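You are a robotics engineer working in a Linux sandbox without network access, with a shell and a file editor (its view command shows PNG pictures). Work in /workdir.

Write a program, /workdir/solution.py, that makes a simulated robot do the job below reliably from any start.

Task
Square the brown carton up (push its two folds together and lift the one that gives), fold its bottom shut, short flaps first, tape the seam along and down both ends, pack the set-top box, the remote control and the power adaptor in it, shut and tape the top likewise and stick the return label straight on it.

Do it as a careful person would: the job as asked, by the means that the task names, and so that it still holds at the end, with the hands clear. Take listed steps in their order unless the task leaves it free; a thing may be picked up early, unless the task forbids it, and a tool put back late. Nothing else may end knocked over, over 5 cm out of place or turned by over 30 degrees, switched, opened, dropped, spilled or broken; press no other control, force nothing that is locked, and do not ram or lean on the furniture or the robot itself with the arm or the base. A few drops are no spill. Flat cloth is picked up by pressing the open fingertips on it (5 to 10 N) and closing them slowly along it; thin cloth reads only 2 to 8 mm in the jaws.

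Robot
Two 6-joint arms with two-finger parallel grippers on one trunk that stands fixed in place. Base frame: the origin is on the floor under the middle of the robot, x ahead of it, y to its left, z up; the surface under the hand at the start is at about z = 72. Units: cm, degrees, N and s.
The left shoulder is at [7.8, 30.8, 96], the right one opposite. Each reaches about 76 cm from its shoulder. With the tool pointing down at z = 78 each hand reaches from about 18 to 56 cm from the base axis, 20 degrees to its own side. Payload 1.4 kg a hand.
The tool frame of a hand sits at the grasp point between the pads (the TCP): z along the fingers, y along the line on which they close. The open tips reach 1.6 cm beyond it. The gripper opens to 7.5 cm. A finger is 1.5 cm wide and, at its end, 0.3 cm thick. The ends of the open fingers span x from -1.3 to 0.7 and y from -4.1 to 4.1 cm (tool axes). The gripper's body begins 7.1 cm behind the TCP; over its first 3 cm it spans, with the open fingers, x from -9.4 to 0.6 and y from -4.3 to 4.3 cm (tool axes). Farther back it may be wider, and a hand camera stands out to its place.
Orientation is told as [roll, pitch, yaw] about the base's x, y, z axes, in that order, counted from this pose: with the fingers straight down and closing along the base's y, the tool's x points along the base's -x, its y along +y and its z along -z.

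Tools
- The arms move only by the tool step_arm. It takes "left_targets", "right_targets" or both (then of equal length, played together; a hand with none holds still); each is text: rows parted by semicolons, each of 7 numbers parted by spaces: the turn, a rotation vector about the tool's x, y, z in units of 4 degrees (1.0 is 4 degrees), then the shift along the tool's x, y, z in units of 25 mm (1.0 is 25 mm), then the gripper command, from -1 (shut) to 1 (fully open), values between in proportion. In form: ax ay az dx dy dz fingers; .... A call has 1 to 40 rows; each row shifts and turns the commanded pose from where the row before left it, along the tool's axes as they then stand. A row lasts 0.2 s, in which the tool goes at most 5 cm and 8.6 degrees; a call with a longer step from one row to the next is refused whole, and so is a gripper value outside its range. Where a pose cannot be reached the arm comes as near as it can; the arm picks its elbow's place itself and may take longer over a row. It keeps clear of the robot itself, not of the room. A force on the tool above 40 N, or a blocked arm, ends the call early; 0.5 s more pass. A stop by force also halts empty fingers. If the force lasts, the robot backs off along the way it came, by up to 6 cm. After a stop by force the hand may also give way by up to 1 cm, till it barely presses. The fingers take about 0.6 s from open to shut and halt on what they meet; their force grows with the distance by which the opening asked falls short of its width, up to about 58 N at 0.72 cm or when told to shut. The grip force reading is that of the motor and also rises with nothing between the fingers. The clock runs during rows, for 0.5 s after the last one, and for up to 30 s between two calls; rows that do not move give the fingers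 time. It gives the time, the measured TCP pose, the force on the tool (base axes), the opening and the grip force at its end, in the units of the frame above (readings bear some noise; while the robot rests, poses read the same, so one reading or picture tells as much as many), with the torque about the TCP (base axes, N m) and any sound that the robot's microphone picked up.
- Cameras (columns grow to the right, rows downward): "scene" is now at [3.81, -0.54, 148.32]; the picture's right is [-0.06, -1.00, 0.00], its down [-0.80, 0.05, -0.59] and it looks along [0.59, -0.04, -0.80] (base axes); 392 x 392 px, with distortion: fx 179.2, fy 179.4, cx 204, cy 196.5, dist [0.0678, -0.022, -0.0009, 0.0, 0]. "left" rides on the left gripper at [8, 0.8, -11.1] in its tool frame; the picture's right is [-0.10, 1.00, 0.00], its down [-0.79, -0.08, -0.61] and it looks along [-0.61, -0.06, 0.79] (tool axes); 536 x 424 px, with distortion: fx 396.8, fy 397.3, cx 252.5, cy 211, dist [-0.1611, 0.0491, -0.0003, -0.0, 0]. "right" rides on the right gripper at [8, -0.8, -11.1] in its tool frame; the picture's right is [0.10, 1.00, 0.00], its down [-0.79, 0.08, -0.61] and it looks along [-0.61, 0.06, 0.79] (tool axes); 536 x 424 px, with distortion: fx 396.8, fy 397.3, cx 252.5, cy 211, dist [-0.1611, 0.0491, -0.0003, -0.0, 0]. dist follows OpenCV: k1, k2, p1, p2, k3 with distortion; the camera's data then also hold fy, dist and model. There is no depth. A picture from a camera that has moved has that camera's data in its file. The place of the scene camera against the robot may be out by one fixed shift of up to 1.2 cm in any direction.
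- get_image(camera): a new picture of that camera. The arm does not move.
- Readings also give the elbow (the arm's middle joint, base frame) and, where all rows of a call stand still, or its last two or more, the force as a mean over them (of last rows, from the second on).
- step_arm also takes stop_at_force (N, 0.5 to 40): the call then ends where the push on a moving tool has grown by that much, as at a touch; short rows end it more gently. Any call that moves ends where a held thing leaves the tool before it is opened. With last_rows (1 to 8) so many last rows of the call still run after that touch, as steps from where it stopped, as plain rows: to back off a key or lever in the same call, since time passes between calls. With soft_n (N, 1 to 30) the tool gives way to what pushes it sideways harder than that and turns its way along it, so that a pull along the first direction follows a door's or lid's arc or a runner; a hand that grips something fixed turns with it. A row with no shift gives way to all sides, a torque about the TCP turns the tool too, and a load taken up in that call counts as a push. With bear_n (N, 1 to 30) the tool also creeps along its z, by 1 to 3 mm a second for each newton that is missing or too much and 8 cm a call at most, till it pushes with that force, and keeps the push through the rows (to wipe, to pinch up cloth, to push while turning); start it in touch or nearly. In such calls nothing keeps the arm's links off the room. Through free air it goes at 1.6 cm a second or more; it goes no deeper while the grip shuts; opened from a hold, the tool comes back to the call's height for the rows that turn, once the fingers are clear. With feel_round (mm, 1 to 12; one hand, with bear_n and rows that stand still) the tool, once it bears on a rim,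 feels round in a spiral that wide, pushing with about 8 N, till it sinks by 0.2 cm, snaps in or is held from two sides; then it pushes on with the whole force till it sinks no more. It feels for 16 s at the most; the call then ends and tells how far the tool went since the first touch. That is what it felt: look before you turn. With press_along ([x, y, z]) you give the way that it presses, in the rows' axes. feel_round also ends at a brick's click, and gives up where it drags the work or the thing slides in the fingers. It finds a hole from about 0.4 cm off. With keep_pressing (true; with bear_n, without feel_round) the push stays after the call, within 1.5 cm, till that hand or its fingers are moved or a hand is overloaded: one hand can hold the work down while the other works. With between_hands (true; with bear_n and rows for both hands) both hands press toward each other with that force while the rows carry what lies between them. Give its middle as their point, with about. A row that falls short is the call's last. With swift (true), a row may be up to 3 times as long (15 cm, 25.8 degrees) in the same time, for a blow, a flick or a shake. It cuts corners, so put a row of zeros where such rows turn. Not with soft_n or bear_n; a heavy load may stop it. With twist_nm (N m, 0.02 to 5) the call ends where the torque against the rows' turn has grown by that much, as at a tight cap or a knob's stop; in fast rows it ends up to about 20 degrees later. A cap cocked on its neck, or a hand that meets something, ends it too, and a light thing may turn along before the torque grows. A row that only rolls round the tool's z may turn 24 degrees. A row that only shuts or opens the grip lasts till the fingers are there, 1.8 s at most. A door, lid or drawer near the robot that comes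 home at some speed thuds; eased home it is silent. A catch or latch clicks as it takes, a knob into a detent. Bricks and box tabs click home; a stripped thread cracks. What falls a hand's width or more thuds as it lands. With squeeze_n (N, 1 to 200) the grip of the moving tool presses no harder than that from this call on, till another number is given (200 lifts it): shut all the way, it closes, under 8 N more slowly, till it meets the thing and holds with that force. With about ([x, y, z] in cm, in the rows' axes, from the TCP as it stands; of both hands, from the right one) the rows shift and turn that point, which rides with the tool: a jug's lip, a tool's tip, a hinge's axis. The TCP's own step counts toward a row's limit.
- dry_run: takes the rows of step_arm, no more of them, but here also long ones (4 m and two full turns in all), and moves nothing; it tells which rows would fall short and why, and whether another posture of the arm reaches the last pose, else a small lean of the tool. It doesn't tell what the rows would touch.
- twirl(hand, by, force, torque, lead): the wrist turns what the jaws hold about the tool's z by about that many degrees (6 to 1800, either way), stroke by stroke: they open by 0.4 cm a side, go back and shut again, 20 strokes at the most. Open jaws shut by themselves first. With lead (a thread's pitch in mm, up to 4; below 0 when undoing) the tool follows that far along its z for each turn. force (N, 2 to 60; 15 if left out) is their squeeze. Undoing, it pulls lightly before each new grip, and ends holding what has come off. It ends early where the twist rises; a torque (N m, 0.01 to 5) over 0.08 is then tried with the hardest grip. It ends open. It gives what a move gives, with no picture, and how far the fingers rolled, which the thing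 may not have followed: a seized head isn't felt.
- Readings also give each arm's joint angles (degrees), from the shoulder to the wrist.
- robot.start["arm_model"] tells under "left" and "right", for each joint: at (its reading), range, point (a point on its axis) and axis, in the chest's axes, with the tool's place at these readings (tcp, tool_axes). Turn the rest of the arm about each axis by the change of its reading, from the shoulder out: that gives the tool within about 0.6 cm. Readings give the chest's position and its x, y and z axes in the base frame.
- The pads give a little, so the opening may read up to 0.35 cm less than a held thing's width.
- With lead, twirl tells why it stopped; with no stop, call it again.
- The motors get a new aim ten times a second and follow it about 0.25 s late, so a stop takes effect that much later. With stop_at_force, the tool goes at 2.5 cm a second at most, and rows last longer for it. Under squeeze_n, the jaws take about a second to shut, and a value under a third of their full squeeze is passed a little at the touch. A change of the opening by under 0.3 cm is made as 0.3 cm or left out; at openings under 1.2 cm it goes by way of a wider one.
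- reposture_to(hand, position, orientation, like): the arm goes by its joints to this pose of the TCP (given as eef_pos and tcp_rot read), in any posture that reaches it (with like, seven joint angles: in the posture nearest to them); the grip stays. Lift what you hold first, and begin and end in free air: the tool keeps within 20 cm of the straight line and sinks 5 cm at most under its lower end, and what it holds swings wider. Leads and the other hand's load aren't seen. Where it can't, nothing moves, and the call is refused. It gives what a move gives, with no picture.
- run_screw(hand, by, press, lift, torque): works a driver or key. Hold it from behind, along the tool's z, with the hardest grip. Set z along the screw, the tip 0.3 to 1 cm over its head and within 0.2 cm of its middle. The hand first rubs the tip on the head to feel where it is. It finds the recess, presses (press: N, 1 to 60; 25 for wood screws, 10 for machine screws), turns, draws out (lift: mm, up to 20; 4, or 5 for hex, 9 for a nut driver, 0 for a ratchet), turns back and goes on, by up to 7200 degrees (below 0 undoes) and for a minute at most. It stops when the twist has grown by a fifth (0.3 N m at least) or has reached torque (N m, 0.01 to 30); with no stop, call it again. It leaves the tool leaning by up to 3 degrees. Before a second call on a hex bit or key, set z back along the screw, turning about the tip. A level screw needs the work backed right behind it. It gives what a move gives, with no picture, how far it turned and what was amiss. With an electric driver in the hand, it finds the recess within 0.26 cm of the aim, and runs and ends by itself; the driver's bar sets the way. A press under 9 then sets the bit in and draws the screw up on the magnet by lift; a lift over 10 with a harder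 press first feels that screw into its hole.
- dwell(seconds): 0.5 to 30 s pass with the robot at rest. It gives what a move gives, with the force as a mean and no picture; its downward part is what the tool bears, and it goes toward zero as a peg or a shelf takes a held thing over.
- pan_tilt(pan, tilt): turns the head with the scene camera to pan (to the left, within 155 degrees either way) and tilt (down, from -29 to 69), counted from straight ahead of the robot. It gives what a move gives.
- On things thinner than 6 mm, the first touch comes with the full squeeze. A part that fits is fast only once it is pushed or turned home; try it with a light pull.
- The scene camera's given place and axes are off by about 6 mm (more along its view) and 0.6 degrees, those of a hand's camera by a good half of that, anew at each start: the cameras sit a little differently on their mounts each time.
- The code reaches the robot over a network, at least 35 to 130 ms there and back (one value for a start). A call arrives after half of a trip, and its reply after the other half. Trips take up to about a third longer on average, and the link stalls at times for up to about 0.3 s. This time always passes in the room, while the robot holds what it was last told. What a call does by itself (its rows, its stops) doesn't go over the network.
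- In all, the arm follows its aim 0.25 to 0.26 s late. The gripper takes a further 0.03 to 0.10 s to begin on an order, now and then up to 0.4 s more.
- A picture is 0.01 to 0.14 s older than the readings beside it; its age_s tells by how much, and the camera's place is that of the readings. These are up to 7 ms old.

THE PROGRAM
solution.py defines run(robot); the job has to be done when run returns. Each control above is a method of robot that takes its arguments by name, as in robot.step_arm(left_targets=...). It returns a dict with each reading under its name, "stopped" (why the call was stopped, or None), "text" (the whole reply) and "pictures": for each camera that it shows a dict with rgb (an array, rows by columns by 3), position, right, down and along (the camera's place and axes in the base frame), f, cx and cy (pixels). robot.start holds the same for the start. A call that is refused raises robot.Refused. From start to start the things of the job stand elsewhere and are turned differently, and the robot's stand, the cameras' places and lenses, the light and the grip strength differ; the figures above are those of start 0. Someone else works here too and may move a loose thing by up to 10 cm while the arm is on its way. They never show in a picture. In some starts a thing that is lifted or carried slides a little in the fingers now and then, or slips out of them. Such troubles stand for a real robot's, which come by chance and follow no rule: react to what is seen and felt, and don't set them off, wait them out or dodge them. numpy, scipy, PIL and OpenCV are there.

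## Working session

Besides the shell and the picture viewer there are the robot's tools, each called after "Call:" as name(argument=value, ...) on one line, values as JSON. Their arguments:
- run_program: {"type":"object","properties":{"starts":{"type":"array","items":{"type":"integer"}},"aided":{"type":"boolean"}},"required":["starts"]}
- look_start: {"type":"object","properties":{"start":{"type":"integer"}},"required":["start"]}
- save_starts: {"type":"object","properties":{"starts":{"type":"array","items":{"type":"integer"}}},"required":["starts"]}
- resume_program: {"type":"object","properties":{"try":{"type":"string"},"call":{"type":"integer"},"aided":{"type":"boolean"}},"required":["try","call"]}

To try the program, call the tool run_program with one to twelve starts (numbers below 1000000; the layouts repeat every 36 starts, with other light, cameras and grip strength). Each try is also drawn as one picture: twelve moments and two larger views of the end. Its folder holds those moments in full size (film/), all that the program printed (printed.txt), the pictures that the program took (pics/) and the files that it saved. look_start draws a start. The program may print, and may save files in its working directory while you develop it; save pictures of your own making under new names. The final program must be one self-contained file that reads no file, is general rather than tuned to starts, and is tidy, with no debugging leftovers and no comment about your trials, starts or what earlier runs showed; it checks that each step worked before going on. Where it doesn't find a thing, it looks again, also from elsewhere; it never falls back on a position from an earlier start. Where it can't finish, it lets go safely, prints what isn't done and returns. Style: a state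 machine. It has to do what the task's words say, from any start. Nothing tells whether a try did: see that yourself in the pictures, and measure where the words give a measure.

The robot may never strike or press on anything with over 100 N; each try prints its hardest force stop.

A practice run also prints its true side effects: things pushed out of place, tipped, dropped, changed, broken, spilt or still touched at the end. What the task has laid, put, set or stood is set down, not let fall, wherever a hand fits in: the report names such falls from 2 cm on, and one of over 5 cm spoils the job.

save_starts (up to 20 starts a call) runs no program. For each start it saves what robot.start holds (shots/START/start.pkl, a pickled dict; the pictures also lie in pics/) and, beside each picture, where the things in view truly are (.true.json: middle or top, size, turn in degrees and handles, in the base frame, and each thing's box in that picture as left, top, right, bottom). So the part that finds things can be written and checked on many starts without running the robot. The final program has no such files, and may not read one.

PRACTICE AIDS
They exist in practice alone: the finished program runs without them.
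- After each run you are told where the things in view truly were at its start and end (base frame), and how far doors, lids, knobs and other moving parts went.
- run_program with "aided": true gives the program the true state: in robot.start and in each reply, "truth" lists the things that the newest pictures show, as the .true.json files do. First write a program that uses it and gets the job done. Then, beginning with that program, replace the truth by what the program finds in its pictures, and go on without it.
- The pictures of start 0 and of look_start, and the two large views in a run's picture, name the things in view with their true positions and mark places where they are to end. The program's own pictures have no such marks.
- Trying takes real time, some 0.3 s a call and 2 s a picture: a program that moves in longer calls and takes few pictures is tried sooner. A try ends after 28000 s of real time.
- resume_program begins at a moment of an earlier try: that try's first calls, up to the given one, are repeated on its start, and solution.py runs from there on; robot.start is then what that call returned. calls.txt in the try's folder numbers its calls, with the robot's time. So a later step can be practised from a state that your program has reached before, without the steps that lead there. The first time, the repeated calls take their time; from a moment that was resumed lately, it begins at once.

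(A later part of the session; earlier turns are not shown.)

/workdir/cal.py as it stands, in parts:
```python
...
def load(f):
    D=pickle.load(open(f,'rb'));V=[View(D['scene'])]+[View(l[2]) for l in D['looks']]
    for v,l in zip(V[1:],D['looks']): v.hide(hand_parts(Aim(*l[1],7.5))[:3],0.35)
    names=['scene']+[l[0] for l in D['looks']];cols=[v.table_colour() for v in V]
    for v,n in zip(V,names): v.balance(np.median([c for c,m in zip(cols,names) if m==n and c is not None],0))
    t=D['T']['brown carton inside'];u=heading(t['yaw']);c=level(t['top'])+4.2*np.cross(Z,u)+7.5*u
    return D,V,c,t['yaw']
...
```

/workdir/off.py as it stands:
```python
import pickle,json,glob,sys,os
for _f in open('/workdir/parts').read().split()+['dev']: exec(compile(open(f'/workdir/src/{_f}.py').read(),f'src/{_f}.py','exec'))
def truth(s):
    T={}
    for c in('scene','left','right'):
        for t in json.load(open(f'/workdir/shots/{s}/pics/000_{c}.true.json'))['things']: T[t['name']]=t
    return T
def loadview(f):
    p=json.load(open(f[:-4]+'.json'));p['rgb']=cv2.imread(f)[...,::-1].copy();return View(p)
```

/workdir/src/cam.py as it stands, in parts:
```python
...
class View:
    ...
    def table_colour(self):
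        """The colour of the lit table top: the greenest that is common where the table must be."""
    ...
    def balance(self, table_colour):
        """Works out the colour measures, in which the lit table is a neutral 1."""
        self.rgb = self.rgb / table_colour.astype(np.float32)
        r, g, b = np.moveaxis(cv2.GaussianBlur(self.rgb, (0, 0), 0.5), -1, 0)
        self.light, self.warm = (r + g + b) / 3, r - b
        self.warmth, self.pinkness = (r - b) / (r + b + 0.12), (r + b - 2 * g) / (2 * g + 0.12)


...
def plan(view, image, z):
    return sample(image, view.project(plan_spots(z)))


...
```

```bash
cd /workdir && for f in t1 t2 t3 t4 t5 l1 c1 k1 k2; do echo "#### $f"; cat ex/$f.py; done; echo; cat cal4.py; cat tab.py | head -30; cat mont.py crop.py last.sh; nproc; free -g
```

```text
#### t1
def run(robot):
    d = Dev(robot)
    d.swing(Aim((30, 35, 97), DOWN), Aim((30, -40, 97), DOWN))
    park(d, (49, -50), 42); takegun(d)
    d.load['right'] = (5.0, vec(6.5, -1.8, 0)); d.trim['right'] *= 0
    c, t, n = pose(d); d.mem['pose'] = (c, t, n)
    d.swing(right=gun_aim(c - 20 * t + 1 * Z, t, -15)); d.settle('right'); gunstate(d, 'scene'); d.mark('gun')
    holdflaps(d, c, t); d.view('left'); d.mark('hold')
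    for s, z, th, F in ((-13.5, 0.5, -15, 0 * Z), (-12.4, 0.5, -15, 2 * t), (-12.4, 0.5, -15, 4 * t), (-12.4, 2.5, -15, 4 * t), (-12.4, 5, -15, 4 * t), (-11.9, 5.9, -12, 3 * t - 3 * Z), (-11, 6.3, -8, -6 * Z), (-8, 6.3, 0, -7 * Z), (-3, 6.3, 0, -7 * Z), (2, 6.3, 0, -7 * Z)):
        d.move(right=gun_aim(c + s * t + z * Z, t, th, push=F), speed=0.7); gunstate(d, None, s); state(d)
    d.view('left'); d.view('scene'); d.mark('half')
#### t2
def run(robot):
    d = Dev(robot); c, t, n = d.mem['pose']
    roll(d, ((-13.5, 0.5, -15, (0, 0)), (-12.4, 0.5, -15, (4, 0)), (-12.4, 4, -15, (4, 0)), (-12.4, 6, -15, (1, 0)), (-12, 7.5, -12, (0, 0))), 'left')
    roll(d, ((-9.5, 7, -8, (0, 0)), (-9, 6.3, -8, (0, -5)), (-3, 6.3, 0, (0, -6)), (3, 6.3, 0, (0, -6))), 'left'); d.mark('half')
    a = d.aim['left']; d.move([a.but(push=(0, 0, 0)), a.but(4 * Z + 3 * t, push=(0, 0, 0))], speed=1); state(d, 'left')
    d.move(a.but(4 * Z + 22 * t, push=(0, 0, 0), gap=7.5)); state(d, 'left'); d.mark('free')
    roll(d, ((6, 6.3, 0, (0, -6)), (10, 6.3, 0, (0, -6))), 'left'); d.view('scene'); d.mark('end')
    roll(d, ((10, 6.3, 0, (0, 0)), (13, 6.3, 20, (0, 0)), (13, 6.3, 45, (0, 0))), 'left')
    roll(d, ((12.6, 4, 50, (0, 0)), (12.4, 1, 55, (0, 0))), 'left')
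    roll(d, ((12.4, 1, 40, (0, 0)), (12.4, 1, 30, (0, 0)), (13, 1, 20, (0, 0)), (14, 1, 10, (0, 0))), 'left')
    roll(d, ((14, 12, 10, (0, 0)),), 'left'); d.view('scene')
#### t3
def run(robot):
    d = Dev(robot)
    d.move(d.aim['left'].but(12 * Y), d.aim['right'].but(-12 * Y))
    carry(d, (45, -15), 130)
    d.swing(Aim((30, 35, 97), DOWN), Aim((30, -40, 97), DOWN))
    park(d, (49, -50), 42); takegun(d)
    c, t, n = pose(d); d.mem['pose'] = (c, t, n)
    d.swing(right=gun_aim(c - 18 * t + 6 * Z, t, -10)); d.settle('right'); gunstate(d, 'scene'); d.mark('gun')
    holdflaps(d, c, t); d.view('left'); d.mark('hold')
    roll(d, ((-14, 0, -10, (0, 0)), (-12.4, 0, -10, (4, 0)), (-12.4, 4.8, -10, (4, 0)), (-12.0, 6.3, -10, (1, 0)), (-11, 6.6, -8, (0, 0)), (-10.3, 6.3, -8, (0, -2)), (-10, 6.3, -8, (0, -5)), (1, 6.3, 0, (0, -6))), 'left'); d.mark('half')
    a = d.aim['left']; d.move([a.but(push=(0, 0, 0)), a.but(3 * Z + 2 * t, push=(0, 0, 0))], speed=1)
    H = tip_at(c + 6 * t + 5.8 * n + 5.2 * Z, turn(Z, -102) @ turn(Y, -68) @ turn(Z, 65) @ DOWN, 0)
    d.move([a.but(5 * Z + 3 * t + 6 * n, gap=0, push=(0, 0, 0)), H.but(3 * Z)]); d.settle('left'); d.move(H.but(push=-10 * Z), speed=1); d.show('left'); state(d, 'scene'); d.view('left'); d.mark('side')
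    roll(d, ((7, 6.3, 10, (0, -6)), (10.8, 6.3, 22, (0, -5)), (11, 6.3, 30, (0, 0)), (12.6, 5.6, 40, (0, 0)), (12.4, 4.5, 45, (-2, 0))), 'scene')
    roll(d, ((12.4, 4.3, 45, (-4, 0)), (12.4, 0, 47, (-4, 0))), 'scene'); d.view('left'); d.show('left'); d.mark('wall')
    roll(d, ((12.4, 0, 38, (-4, 0)), (12.6, 0, 30, (-4, 0)), (13, 0, 20, (-4, 0)), (13.5, 0, 10, (-3, 0))), 'left')
    roll(d, ((15, 0, 10, (0, 0)), (15, 12, 10, (0, 0)),), 'left'); d.view('scene')
#### t4
def run(robot):
    d = Dev(robot); c, t, n = d.mem['pose']
    roll(d, ((12.4, 0, 42, (-4, 0)), (12.4, 0, 37, (-4, 0)), (12.6, 0, 37, (0, 0)), (15, 0.5, 37, (0, 0)), (15, 12, 20, (0, 0)), (-5, 12, 0, (0, 0))))
    a = d.aim['left']; d.move([a.but(push=(0, 0, 0)), a.but(4 * Z + 2 * n, push=(0, 0, 0))], speed=1)
    putgun(d)
    d.swing(d.look('left', c + 32 * t + 12 * Z, c + 11 * t + 2 * Z, gap=7.5), d.look('right', c - 25 * t - 14 * n + 8 * Z, c - 11 * t + 2 * Z, gap=7.5)); d.view('left'); d.view('right'); d.mark('taped')
    d.move(d.aim['left'].but(5 * Z), d.aim['right'].but(8 * Z))
    tumble(d, 4.5, 9, 7.6, 12.4, (46, -15), 92); d.mark('lying')
    tumble(d, 3.5, 4.2, 5.2, 7.6, (44, -15), 92); d.mark('upright')
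#### t5
def run(robot):
    d = Dev(robot)
    tumble(d, 3.0, 4.5, 5.2, 7.6, (44, -15), 92, 7); d.mark('upright')
#### l1
def lab(d, cam=None, tag=''):
    T = d.T(cam); n = d.now('left')
    print(tag, 'tip[%s] o%.2f F[%s]' % (f1(n.tip), d.opening('left'), f1(d.force('left'))), {k: v for k, v in T.get('return label', {}).items() if k in ('centre', 'yaw', 'tilt', 'size')})
def run(robot):
    d = Dev(robot); T = d.T('scene'); L = T['return label']; c, t, n = pose(d)
    f = turn(Z, L['yaw'] + 90) @ X; end = vec(*L['centre']) - 5 * f
    z = unit(f - 0.2 * Z); R = max((axes(z, s * np.cross(Z, f)) for s in (1, -1)), key=lambda R: margin('left', tip_at(end, R)))
    a = tip_at(end + 1.7 * f, R, 3.0); print(margin('left', a), to_rpy(R))
    d.move(d.aim['left'].but(8 * Z)); d.swing(a.but(-6 * f + 6 * Z), Aim((30, -40, 97), DOWN)); d.move(a.but(-4 * f)); d.settle('left'); lab(d, 'left')
    d.move(a, speed=1); d.settle('left'); lab(d, 'left'); d.grip('left', 0); lab(d, 'left'); d.mark('pinch')
    for s in (1, 3, 6, 9, 12):
        d.move(a.but(-s * f + 0.1 * s * Z, gap=0), speed=0.7); lab(d, 'left' if s in (3, 12) else None, s)
    d.move(a.but(-12 * f + 16 * Z, gap=0)); lab(d, 'left'); d.view('scene'); d.mark('peeled')
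#### c1
def mount(robot, hand):
    v = View(robot.start['pictures'][hand]); A = Arms(robot); p, R = A.reading(hand)
    return R.T @ (v.at - p), R.T @ v.R
def look_aim(mount, eye, target, roll):
    along = unit(target - eye); right = unit(np.cross(Z, along))
    C = turn(along, roll) @ np.column_stack([right, np.cross(along, right), along]) @ turn(X, -9)
    R = C @ mount[1].T
    return Aim(eye - R @ mount[0], R, 7.5)
def run(robot):
    A = Arms(robot); B = [Block.between((0, -99, 0), (200, 99, 80)), Block.between((72, -60, 0), (200, 20, 110))]
    M = {h: mount(robot, h) for h in SIDE}
    A.travel({h: rest_aim(h) for h in SIDE}, B); robot.pan_tilt(pan=-18, tilt=58)
    r = robot.get_image(camera='scene'); T = {t['name']: t for t in r['truth']}; out = {'T': T, 'scene': r['pictures']['scene'], 'looks': [], 'M': M}
    t = T['brown carton inside']; u = heading(t['yaw']); c = level(t['top'], 73) + 4.2 * np.cross(Z, u) + 7.5 * u
    rng = np.random.default_rng(0)
    for h in SIDE:
        found = []
        for _ in range(3000):
            az = bearing(shoulder(h) - c) + rng.uniform(-80, 80); el = math.radians(rng.uniform(35, 85))
            a = look_aim(M[h], c + rng.uniform(27, 40) * (heading(az) * math.cos(el) + Z * math.sin(el)), c, rng.uniform(-70, 70))
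            if margin(h, a) > 8 and room(h, a, B, other=A.balls(OTHER[h])) > 1.5: found.append(a)
            if len(found) == 60: break
        Q = np.array([solve_arm(h, a.p, a.R)[0] for a in found]); pick = [0]
        while len(pick) < 8: pick.append(int(cdist(Q, Q[pick]).min(1).argmax()))
        print(h, len(found), _)
        for k in sorted(pick, key=lambda k: Q[k, 5]):
            A.travel({h: found[k]}, B); r = robot.get_image(camera=h)
            out['looks'].append((h, A.reading(h), r['pictures'][h]))
        A.travel({h: rest_aim(h)}, B)
    pickle.dump(out, open('c.pkl', 'wb'))
#### k1
def run(robot):
    d = Dev(robot); d.swing(Aim((30, 35, 97), DOWN), Aim((28, -45, 97), DOWN)); T = d.T('scene'); r = T['remote control']
    R = max((turn(Z, r['yaw'] + k) @ DOWN for k in (0, 180, -180)), key=lambda R: margin('left', Aim(vec(*r['centre']) + 0.9 * Z, R)))
    a = Aim(vec(*r['centre']) + 0.9 * Z, R, 6)
    d.swing(a.but(10 * Z)); d.settle('left'); d.move(a, speed=2); d.settle('left'); d.grip('left', 0); d.move(a.but(16 * Z, gap=0))
    rng = np.random.default_rng(1); out = []; d.T('left')
    while len(out) < 70:
        p = rng.uniform((30, -15, 86), (62, 45, 102)); R = from_rotvec(rng.normal(0, 40, 3)) @ turn(Y, -25) @ DOWN
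        b = Aim(p, R, 0); q1, m = solve_arm('left', p, R); q0 = d.last_q['left']
        if m < 6 or q1[2] < 25: continue
        way = [Aim(*arm_pose('left', q0 + (q1 - q0) * s)) for s in np.linspace(0, 1, 9)]
        if any(hand_points(w)[:, 2].min() < 83 or w.p[2] - 7 * abs(w.R[2, 0]) < 82 or not 27 < w.p[0] < 66 or w.p[1] < -17 or hand_points(w)[:, 0].min() < 18 for w in way): continue
        d.swing(b); t = d.T().get('remote control'); n = d.now('left')
        out.append((n.p, n.R, d.reply['left_joint angles'] if 'left_joint angles' in d.reply else None, t, q1 - q0, solve_arm('left', *d.sent['left'])[0]))
    pickle.dump(out, open('k.pkl', 'wb')); print(out[-1], d.reply.keys())
    d.swing(a.but(16 * Z, gap=0)); d.move(a.but(gap=0), speed=2); d.grip('left', 6); d.move(a.but(12 * Z))
#### k2
def run(robot):
    d = Dev(robot); d.swing(Aim((30, 42, 97), DOWN), Aim((30, -45, 97), DOWN)); rng = np.random.default_rng(1); out = []
    while len(out) < 700:
        h = 'left' if len(out) % 2 else 'right'
        p = rng.uniform((18, -30, 73), (44, 30, 98)); R = from_rotvec(rng.normal(0, 28, 3)) @ turn(Y, -15) @ DOWN
        q, m = solve_arm(h, p, R)
        if m < 4: continue
        p0, R0 = d.sent[h]
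        row = ' '.join('%.5f' % v for v in (*rotvec(R0.T @ R) / 4, *R0.T @ (p - p0) / 2.5, 1))
        try: txt = robot.dry_run(**{h + '_targets': row})['text']
        except robot.Refused as e: txt = 'REF ' + str(e)
        out.append((h, p, R, txt))
    pickle.dump(out, open('k.pkl', 'wb'))

from cal import *
def two(c,yaw):
    q=lambda u0,u1,w,z0,z1:[(u0,-w,z0),(u1,-w,z1),(u1,w,z1),(u0,w,z0)]
    F=np.array([q(-11,4,11.9,72.75,73.27),q(4,26,12.4,73.3,73.3),q(-11,11,12.4,72.35,72.35),q(11,26,11.9,72.35,72.85)])-(7.5,0,0)
    return level(c)+F@turn(Z,yaw).T
K=pickle.load(open('runs/037_start14/k.pkl','rb'))
for s in (13,25,22,14):
  D,V,c0,yaw0=load(f'runs/039_start{s}/c.pkl');L=[card_look(v) for v in V]
  c,yaw,sc=match_plan([(plan(V[0],L[0].votes,73),rectangle(37,24.8))],np.arange(-180,0,3.))
  Q=[solve_arm(l[0],*l[1])[0] for l in D['looks']]
  M=[(l[1][1].T@(v.at-l[1][0]),l[1][1].T@v.R) for l,v in zip(D['looks'],V[1:])]
  for B in ((.01,.4,.8) if s==14 else (.6,)):
    def model(x):
        F=two(c+level(x),yaw+x[2]);out=[(F-V[0].at-x[3:6])@V[0].R@from_rotvec(x[6:9])]
        for l,q,m in zip(D['looks'],Q,M):
            k=9 if l[0]=='left' else 24;p,R=arm_pose(l[0],q+x[k:k+6]);out.append((F-p-x[k+12:k+15]-R@(m[0]+x[k+6:k+9]))@R@m[1]@from_rotvec(x[k+9:k+12]))
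        return out
    arm=[1,1,1,3,2,2,.2,.2,.2,.25,.25,.25,B,B,B]
    x,sd,n=fit_edges(L,model,[2,2,3,.5,.5,.6,.4,.4,.4]+arm*2,(6,5,4,3,2,1.2,.8,.6,.6),.12)
    g=c+level(x)-c0;dy=x[2]+yaw-yaw0
    print(s,B,'err',g,'%.1f'%dy,'cam',x[3:9],n);print('  L',f1(x[9:24]),'\n  R',f1(x[24:]))
    if s==14:
        P=[arm_pose('left',solve_arm('left',d[0],d[1])[0]+x[9:15]) for d in K];C=np.array([turn(Z,dy)@(d[3]['centre']-c0)+c0+g for d in K])
        E=np.array([R.T@(c_-p-x[21:24]) for (p,R),c_ in zip(P,C)]);o=E.mean(0);W=np.array([c_-p-x[21:24]-R@o for (p,R),c_ in zip(P,C)]);print('   inhand',o,'mean',W.mean(0),'rms',np.sqrt((W**2).mean(0)),'max',np.linalg.norm(W,axis=1).max())
from off import *
rows=[]
for s in range(36):
    v=View(pickle.load(open(f'shots/{s}/start.pkl','rb'))['pictures']['scene']);T=truth(s)
    st=0.5;im=v.plane(vec(110,50,72),-Y,-X,(140,100),st).astype(np.float32)+3
    g=np.log(im[...,1])-0.5*np.log(im[...,0])-0.5*np.log(im[...,2]); rg=np.log(im[...,1]/im[...,0])
    t=T['brown carton inside'];y=math.radians(t['yaw']);u=vec(math.cos(y),math.sin(y));w=vec(-u[1],u[0]);c=np.array(t['top'][:2])+4.2*w+7.5*u
    b=im.sum(2); ok=b>150; thr=np.percentile(rg[ok],80)-0.06
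    m=cv2.morphologyEx(((rg>thr)&ok&(g>np.percentile(g[ok&(rg>thr)],50)-.06)).astype(np.uint8),cv2.MORPH_OPEN,np.ones((5,5)))
    r=np.where(m.sum(1)>20)[0];cc=np.where(m.sum(0)>12)[0]
    front,left=110-r.max()*st,50-cc.min()*st
    L=T['return label']; f=turn(Z,L['yaw']+90)@X; F=L['centre']+3.2*f
    G=T.get('blue tape gun')
    print('%2d front %.0f left %.0f right %.0f | flat %3.0f %3.0f %4.0f | feeder %.0f %3.0f %4.0f | gun %s | rel feeder %.0f %.0f'%(s,front,left,50-cc.max()*st,*c,t['yaw'],F[0],F[1],L['yaw'],'%.0f %.0f %.0f (%.0f %.0f)'%(*G['centre'][:2],G['yaw'],G['centre'][0]-front,G['centre'][1]-left) if G else '-',F[0]-front,F[1]-left), ' '.join('%.0f,%.0f'%tuple(T[n]['centre'][:2]) if n in T else '-' for n in('set-top box','remote control','power adaptor')))
import sys,cv2,numpy as np
# usage: mont.py out cols scale files... ; hand pictures are turned by 180
out,cols,sc=sys.argv[1],int(sys.argv[2]),float(sys.argv[3]);ims=[]
for f in sys.argv[4:]:
    im=cv2.imread(f)
    if ('left' in f.split('/')[-1] or 'right' in f.split('/')[-1]): im=im[::-1,::-1].copy()
    im=cv2.resize(im,None,fx=sc,fy=sc,interpolation=cv2.INTER_CUBIC if sc>1 else cv2.INTER_AREA)
    cv2.putText(im,f.split('/')[-1][:-4],(4,14),0,0.5,(0,255,255),1);ims.append(im)
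H=max(i.shape[0] for i in ims);W=max(i.shape[1] for i in ims)
ims=[cv2.copyMakeBorder(i,0,H-i.shape[0],0,W-i.shape[1],0) for i in ims]
while len(ims)%cols: ims.append(ims[0]*0)
cv2.imwrite(out,np.vstack([np.hstack(ims[i:i+cols]) for i in range(0,len(ims),cols)]))
import sys,cv2,numpy as np,glob,os,json
from off import *
# crop.py cols size x y z half files...: scene crops round a point, hand pictures whole
cols,S=int(sys.argv[1]),int(sys.argv[2]);c=vec(*map(float,sys.argv[3:6]));half=int(sys.argv[6]);ims=[]
for f in sys.argv[7:]:
    im=cv2.imread(f);b=os.path.basename(f)
    if 'scene' in b:
        u,v=loadview(f).project(c).astype(int);im=cv2.copyMakeBorder(im,half,half,half,half,0)[v:v+2*half,u:u+2*half];im=cv2.resize(im,(S,S),interpolation=cv2.INTER_CUBIC)
    else:
        im=cv2.resize(im[::-1,::-1],(S,int(S*424/536)),interpolation=cv2.INTER_AREA);im=cv2.copyMakeBorder(im,0,S-im.shape[0],0,0,0)
    im=(255*(im/255.)**0.8).astype(np.uint8);cv2.putText(im,b[:-4],(4,14),0,0.5,(0,255,255),1);ims.append(im)
while len(ims)%cols: ims.append(ims[0]*0)
cv2.imwrite('v/a.png',np.vstack([np.hstack(ims[i:i+cols]) for i in range(0,len(ims),cols)]))
#!/bin/bash
ls -d /workdir/runs/*/ | sort -V | tail -${1:-1} | head -1
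2
               total        used        free      shared  buff/cache   available
Mem:               3           0           3           0           0           3
Swap:              0           0           0
```

```bash
cd /workdir && ls runs | tail -8; ls runs/039_start14 runs/039_start14/pics | head -50; python - <<'E'
import json
d=json.load(open('/workdir/shots/14/pics/000_scene.true.json'))
for t in d['things']: print(t)
print([k for k in d if k!='things'])
E
cat cal.py; cat old/src/cam.py | head -50
```

```text
037_start14
037_start28
037_start8
038_start14
039_start13
039_start14
039_start22
039_start25
runs/039_start14:
c.pkl
calls.txt
film
film.png
pics
printed.txt
solution.py

runs/039_start14/pics:
000_left.json
000_left.png
000_right.json
000_right.png
000_scene.json
000_scene.png
004_scene.json
004_scene.png
007_left.json
007_left.png
009_left.json
009_left.png
011_left.json
011_left.png
014_left.json
014_left.png
016_left.json
016_left.png
018_left.json
018_left.png
021_left.json
021_left.png
023_left.json
023_left.png
028_right.json
028_right.png
030_right.json
030_right.png
032_right.json
032_right.png
035_right.json
035_right.png
037_right.json
037_right.png
040_right.json
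040_right.png
042_right.json
042_right.png
045_right.json
045_right.png
{'name': 'brown carton', 'centre': [41.0, -13.4, 72.2], 'size': [22.0, 9.6, 0.4], 'yaw': -88.0, 'tilt': 0, 'foot_top_z': [72.0, 72.3]}
{'name': 'set-top box', 'centre': [30.5, 11.8, 73.4], 'size': [11.0, 5.6, 2.8], 'yaw': 117.0, 'tilt': 0, 'foot_top_z': [72.0, 74.8], 'box': [157, 217, 186, 240]}
{'name': 'brown carton inside', 'top': [36.8, -13.5, 79.8], 'size': [20.8, 13.8], 'yaw': -88.0}
{'name': 'remote control', 'centre': [44.9, 20.1, 73.0], 'size': [13.5, 3.8, 2.0], 'yaw': 17.0, 'tilt': 0, 'foot_top_z': [72.0, 74.0], 'box': [150, 187, 163, 214]}
{'name': 'power adaptor', 'centre': [47.5, 6.9, 73.5], 'size': [7.9, 4.2, 3.0], 'yaw': 150.0, 'tilt': 0, 'foot_top_z': [72.0, 75.0], 'box': [177, 186, 191, 201]}
{'name': 'return label', 'centre': [62.3, 10.9, 79.5], 'size': [6.0, 10.0, 0.0], 'yaw': -73.0, 'tilt': 0, 'foot_top_z': [79.4, 79.6], 'box': [167, 154, 184, 172]}
{'name': 'brown carton front bottom flap', 'centre': [32.3, -13.7, 72.2], 'handles': [[29.2, -10.3, 72.2]], 'moves': 'turns', 'axis': [-0.04, 1.0, 0.0], 'pivot': [36.2, -13.6, 72.2], 'now': 0.0, 'shut_open': [90.0, 0.0], 'box': [205, 214, 254, 233]}
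{'name': 'brown carton left bottom flap', 'centre': [32.6, -10.2, 72.8], 'handles': [[29.7, -12.7, 72.9]], 'moves': 'turns', 'axis': [0.04, -1.0, 0.03], 'pivot': [36.4, -10.0, 72.8], 'now': 0.0, 'shut_open': [90.0, 0.0], 'box': [205, 214, 238, 232]}
{'name': 'brown carton left wall', 'centre': [40.8, -9.9, 72.8], 'moves': 'turns', 'axis': [-1.0, -0.04, 0.0], 'pivot': [41.1, -17.4, 72.9], 'now': 2.0, 'shut_open': [90.0, 0.0], 'box': [202, 196, 237, 216]}
{'name': 'brown carton back bottom flap', 'centre': [32.9, -28.7, 73.1], 'handles': [[30.1, -32.4, 73.1]], 'moves': 'turns', 'axis': [0.04, -1.0, 0.0], 'pivot': [36.8, -28.5, 73.1], 'now': 0.0, 'shut_open': [90.0, 0.0], 'box': [237, 211, 289, 230]}
{'name': 'brown carton back wall', 'centre': [41.6, -28.4, 73.1], 'moves': 'turns', 'axis': [-1.0, -0.04, 0.0], 'pivot': [42.0, -39.3, 72.9], 'now': 178.0, 'shut_open': [90.0, 0.0], 'box': [233, 193, 284, 215]}
{'name': 'brown carton front top flap', 'centre': [49.6, -13.0, 72.2], 'handles': [[52.6, -12.9, 72.2]], 'moves': 'turns', 'axis': [0.04, -1.0, 0.0], 'pivot': [45.8, -13.2, 72.2], 'now': 0.0, 'shut_open': [90.0, 0.0]}
{'name': 'brown carton left top flap', 'centre': [49.1, -9.5, 72.8], 'handles': [[52.0, -9.4, 72.8]], 'moves': 'turns', 'axis': [-0.04, 1.0, -0.03], 'pivot': [45.3, -9.7, 72.8], 'now': 0.0, 'shut_open': [90.0, 0.0], 'box': [202, 183, 232, 199]}
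{'name': 'brown carton back top flap', 'centre': [50.2, -28.0, 73.1], 'handles': [[53.2, -27.9, 73.1]], 'moves': 'turns', 'axis': [-0.04, 1.0, 0.0], 'pivot': [46.4, -28.2, 73.1], 'now': 0.0, 'shut_open': [90.0, 0.0], 'box': [232, 181, 277, 196]}
{'name': 'blue tape gun', 'centre': [51.7, -46.1, 74.9], 'size': [30.7, 12.5, 5.8], 'yaw': -2.0, 'tilt': 0, 'foot_top_z': [72.0, 77.8], 'handles': [[42.3, -47.5, 74.9]], 'box': [275, 159, 307, 212]}
{'name': 'label feeder', 'centre': [65.4, 11.8, 75.7], 'size': [12.0, 11.8, 7.5], 'yaw': -73.0, 'tilt': 0, 'foot_top_z': [72.0, 79.5], 'box': [160, 147, 189, 176]}
['time_s']
from off import *
def flat_faces(c,yaw,p=(12.4,72.4,72.8,12.4,73.3,-11,26)):
    q=lambda u0,u1,w,z0,z1:[(u0,-w,z0),(u1,-w,z1),(u1,w,z1),(u0,w,z0)]
    F=np.array([q(p[5],4,p[0],p[1],p[2]),q(4,p[6],p[3],p[4],p[4])])-(7.5,0,0)
    return level(c)+F@turn(Z,yaw).T
def load(f):
    D=pickle.load(open(f,'rb'));V=[View(D['scene'])]+[View(l[2]) for l in D['looks']]
    for v,l in zip(V[1:],D['looks']): v.hide(hand_parts(Aim(*l[1],7.5))[:3],0.35)
    names=['scene']+[l[0] for l in D['looks']];cols=[v.table_colour() for v in V]
    for v,n in zip(V,names): v.balance(np.median([c for c,m in zip(cols,names) if m==n and c is not None],0))
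    t=D['T']['brown carton inside'];u=heading(t['yaw']);c=level(t['top'])+4.2*np.cross(Z,u)+7.5*u
    return D,V,c,t['yaw']
def draw(V,faces,out='v/a.png',cols=4,sc=.7,reach=6):
    ims=[]
    for v,f in zip(V,faces):
        im=np.clip(v.rgb[...,::-1]*150*(0.5+0.5*v.open[...,None]),0,255).astype(np.uint8).copy()
        for q in v.pixels(f): cv2.polylines(im,[np.round(q*16).astype(np.int32)],True,(0,255,255),1,cv2.LINE_AA,4)
        for p in card_look(v).edges(f,reach,np.linspace(.06,.94,9))[2]: cv2.circle(im,tuple(np.round(p).astype(int)),2,(255,0,0),-1)
        ims.append(cv2.resize(im[::-1,::-1],(int(536*sc),int(424*sc)),interpolation=cv2.INTER_AREA))
    while len(ims)%cols: ims.append(ims[0]*0)
    cv2.imwrite(out,np.vstack([np.hstack(ims[i:i+cols]) for i in range(0,len(ims),cols)]))
if __name__=='__main__':
  for s in (13,25,22,14):
    D,V,c0,yaw0=load(f'runs/039_start{s}/c.pkl');L=[card_look(v) for v in V]
    t=time.time();c,yaw,sc=match_plan([(plan(V[0],L[0].votes,73),rectangle(37,24.8))],np.arange(-180,0,3.));print(s,c,yaw,sc,'true',c0,yaw0,time.time()-t)
    Q=[solve_arm(l[0],*l[1])[0] for l in D['looks']]
    M=[(l[1][1].T@(v.at-l[1][0]),l[1][1].T@v.R) for l,v in zip(D['looks'],V[1:])]
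    def model(x):
        F=flat_faces(c+level(x),yaw+x[2]);out=[(F-V[0].at-x[3:6])@V[0].R@from_rotvec(x[6:9])]
        for l,q,m in zip(D['looks'],Q,M):
            k=9 if l[0]=='left' else 21;p,R=arm_pose(l[0],q+x[k:k+6]);out.append((F-p-R@(m[0]+x[k+6:k+9]))@R@m[1]@from_rotvec(x[k+9:k+12]))
        return out
    arm=[.7,1,1,1.5,1.5,1.5,.2,.2,.2,.25,.25,.25]
    t=time.time();x,sd,n=fit_edges(L,model,[2,2,3,.4,.4,.5,.4,.4,.4]+arm*2,(4,4,3,2,1.2,.8,.6,.6),.15)
    print(' err',c+level(x)-c0,'%.1f'%(yaw+x[2]-yaw0),'cam',x[3:9],'%.1fs'%(time.time()-t),n);print(' L',x[9:21],'\n R',x[21:]);print(' sd',sd[:15])
  draw(V[1:13],model(x)[1:13])


class View:
    """A picture with its camera."""

    def __init__(self, pic):
        self.rgb = np.asarray(pic["rgb"])
        self.at = np.asarray(pic["position"], float)
        u, _, vt = np.linalg.svd(np.column_stack([pic["right"], pic["down"], pic["along"]]))
        self.R = u @ vt
        self.K = np.array([[pic["f"], 0, pic["cx"]], [0, pic.get("fy", pic["f"]), pic["cy"]], [0, 0, 1.0]])
        self.dist = np.asarray(pic.get("dist", np.zeros(5)), float)

    def project(self, pts):
        c = (np.asarray(pts, float) - self.at) @ self.R
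        depth = np.maximum(c[..., 2], 1e-3)
        x, y = np.clip(c[..., 0] / depth, -1.6, 1.6), np.clip(c[..., 1] / depth, -1.6, 1.6)
        k1, k2, p1, p2 = self.dist[:4]
        r2 = x * x + y * y
        g = 1 + k1 * r2 + k2 * r2 * r2
        u = x * g + 2 * p1 * x * y + p2 * (r2 + 2 * x * x)
        v = y * g + p1 * (r2 + 2 * y * y) + 2 * p2 * x * y
        return np.stack([self.K[0, 0] * u + self.K[0, 2], self.K[1, 1] * v + self.K[1, 2]], -1)

    def rays(self, px):
        n = cv2.undistortPoints(np.asarray(px, float).reshape(-1, 1, 2), self.K, self.dist).reshape(-1, 2)
        d = np.c_[n, np.ones(len(n))] @ self.R.T
        return d / np.linalg.norm(d, axis=1, keepdims=True)

    def on_level(self, px, z):
        d = self.rays(px)
        return self.at + d * ((z - self.at[2]) / d[:, 2:3])

    def plane(self, origin, u, v, size, step, image=None):
        """The picture laid onto a plane: pixel (row, col) lies at origin + step * (col * u + row * v)."""
        rows, cols = np.mgrid[0:int(size[1] / step), 0:int(size[0] / step)]
        px = self.project(origin + step * (cols[..., None] * u + rows[..., None] * v)).astype(np.float32)
        return cv2.remap(self.rgb if image is None else image, px[..., 0], px[..., 1], cv2.INTER_LINEAR)
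```

View /workdir/start0/pics/000_scene.png

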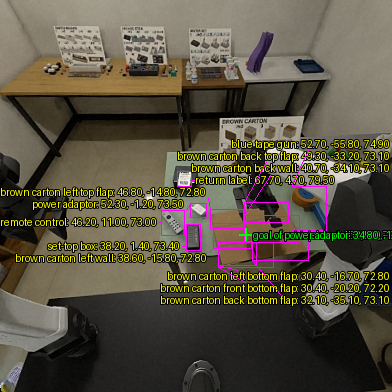

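```bash
cd /workdir && python - <<'E'
from off import *
ims=[]
for s in (13,25,22,14):
    v=loadview(f'runs/039_start{s}/pics/004_scene.png'); v.balance(v.table_colour())
    p=np.dstack([plan(v,v.rgb[...,k],72.5) for k in (2,1,0)])
    ims.append(cv2.resize(np.clip(p*150,0,255).astype(np.uint8),None,fx=2.2,fy=2.2,interpolation=cv2.INTER_CUBIC))
cv2.imwrite('v/a.png',np.vstack([np.hstack(ims[:2]),np.hstack(ims[2:])]))
E
```

```text
Traceback (most recent call last):
  File "<stdin>", line 4, in <module>
  File "/workdir/off.py", line 9, in loadview
    p=json.load(open(f[:-4]+'.json'));p['rgb']=cv2.imread(f)[...,::-1].copy();return View(p)
                ~~~~^^^^^^^^^^^^^^^^
FileNotFoundError: [Errno 2] No such file or directory: 'runs/039_start25/pics/004_scene.json'
```

View /workdir/v/a.png

```text
The path /workdir/v/a.png does not exist. Please provide a valid path.
```

```bash
cd /workdir && python - <<'E'
from off import *
ims=[]
for s in (13,25,22,14):
    v=loadview(sorted(glob.glob(f'runs/039_start{s}/pics/*_scene.png'))[-1]); v.balance(v.table_colour())
    p=np.dstack([plan(v,v.rgb[...,k],72.5) for k in (2,1,0)])
    ims.append(cv2.resize(np.clip(p*150,0,255).astype(np.uint8),None,fx=2.2,fy=2.2,interpolation=cv2.INTER_CUBIC))
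cv2.imwrite('v/a.png',np.vstack([np.hstack(ims[:2]),np.hstack(ims[2:])]))
E
```

```text
(no output)
```

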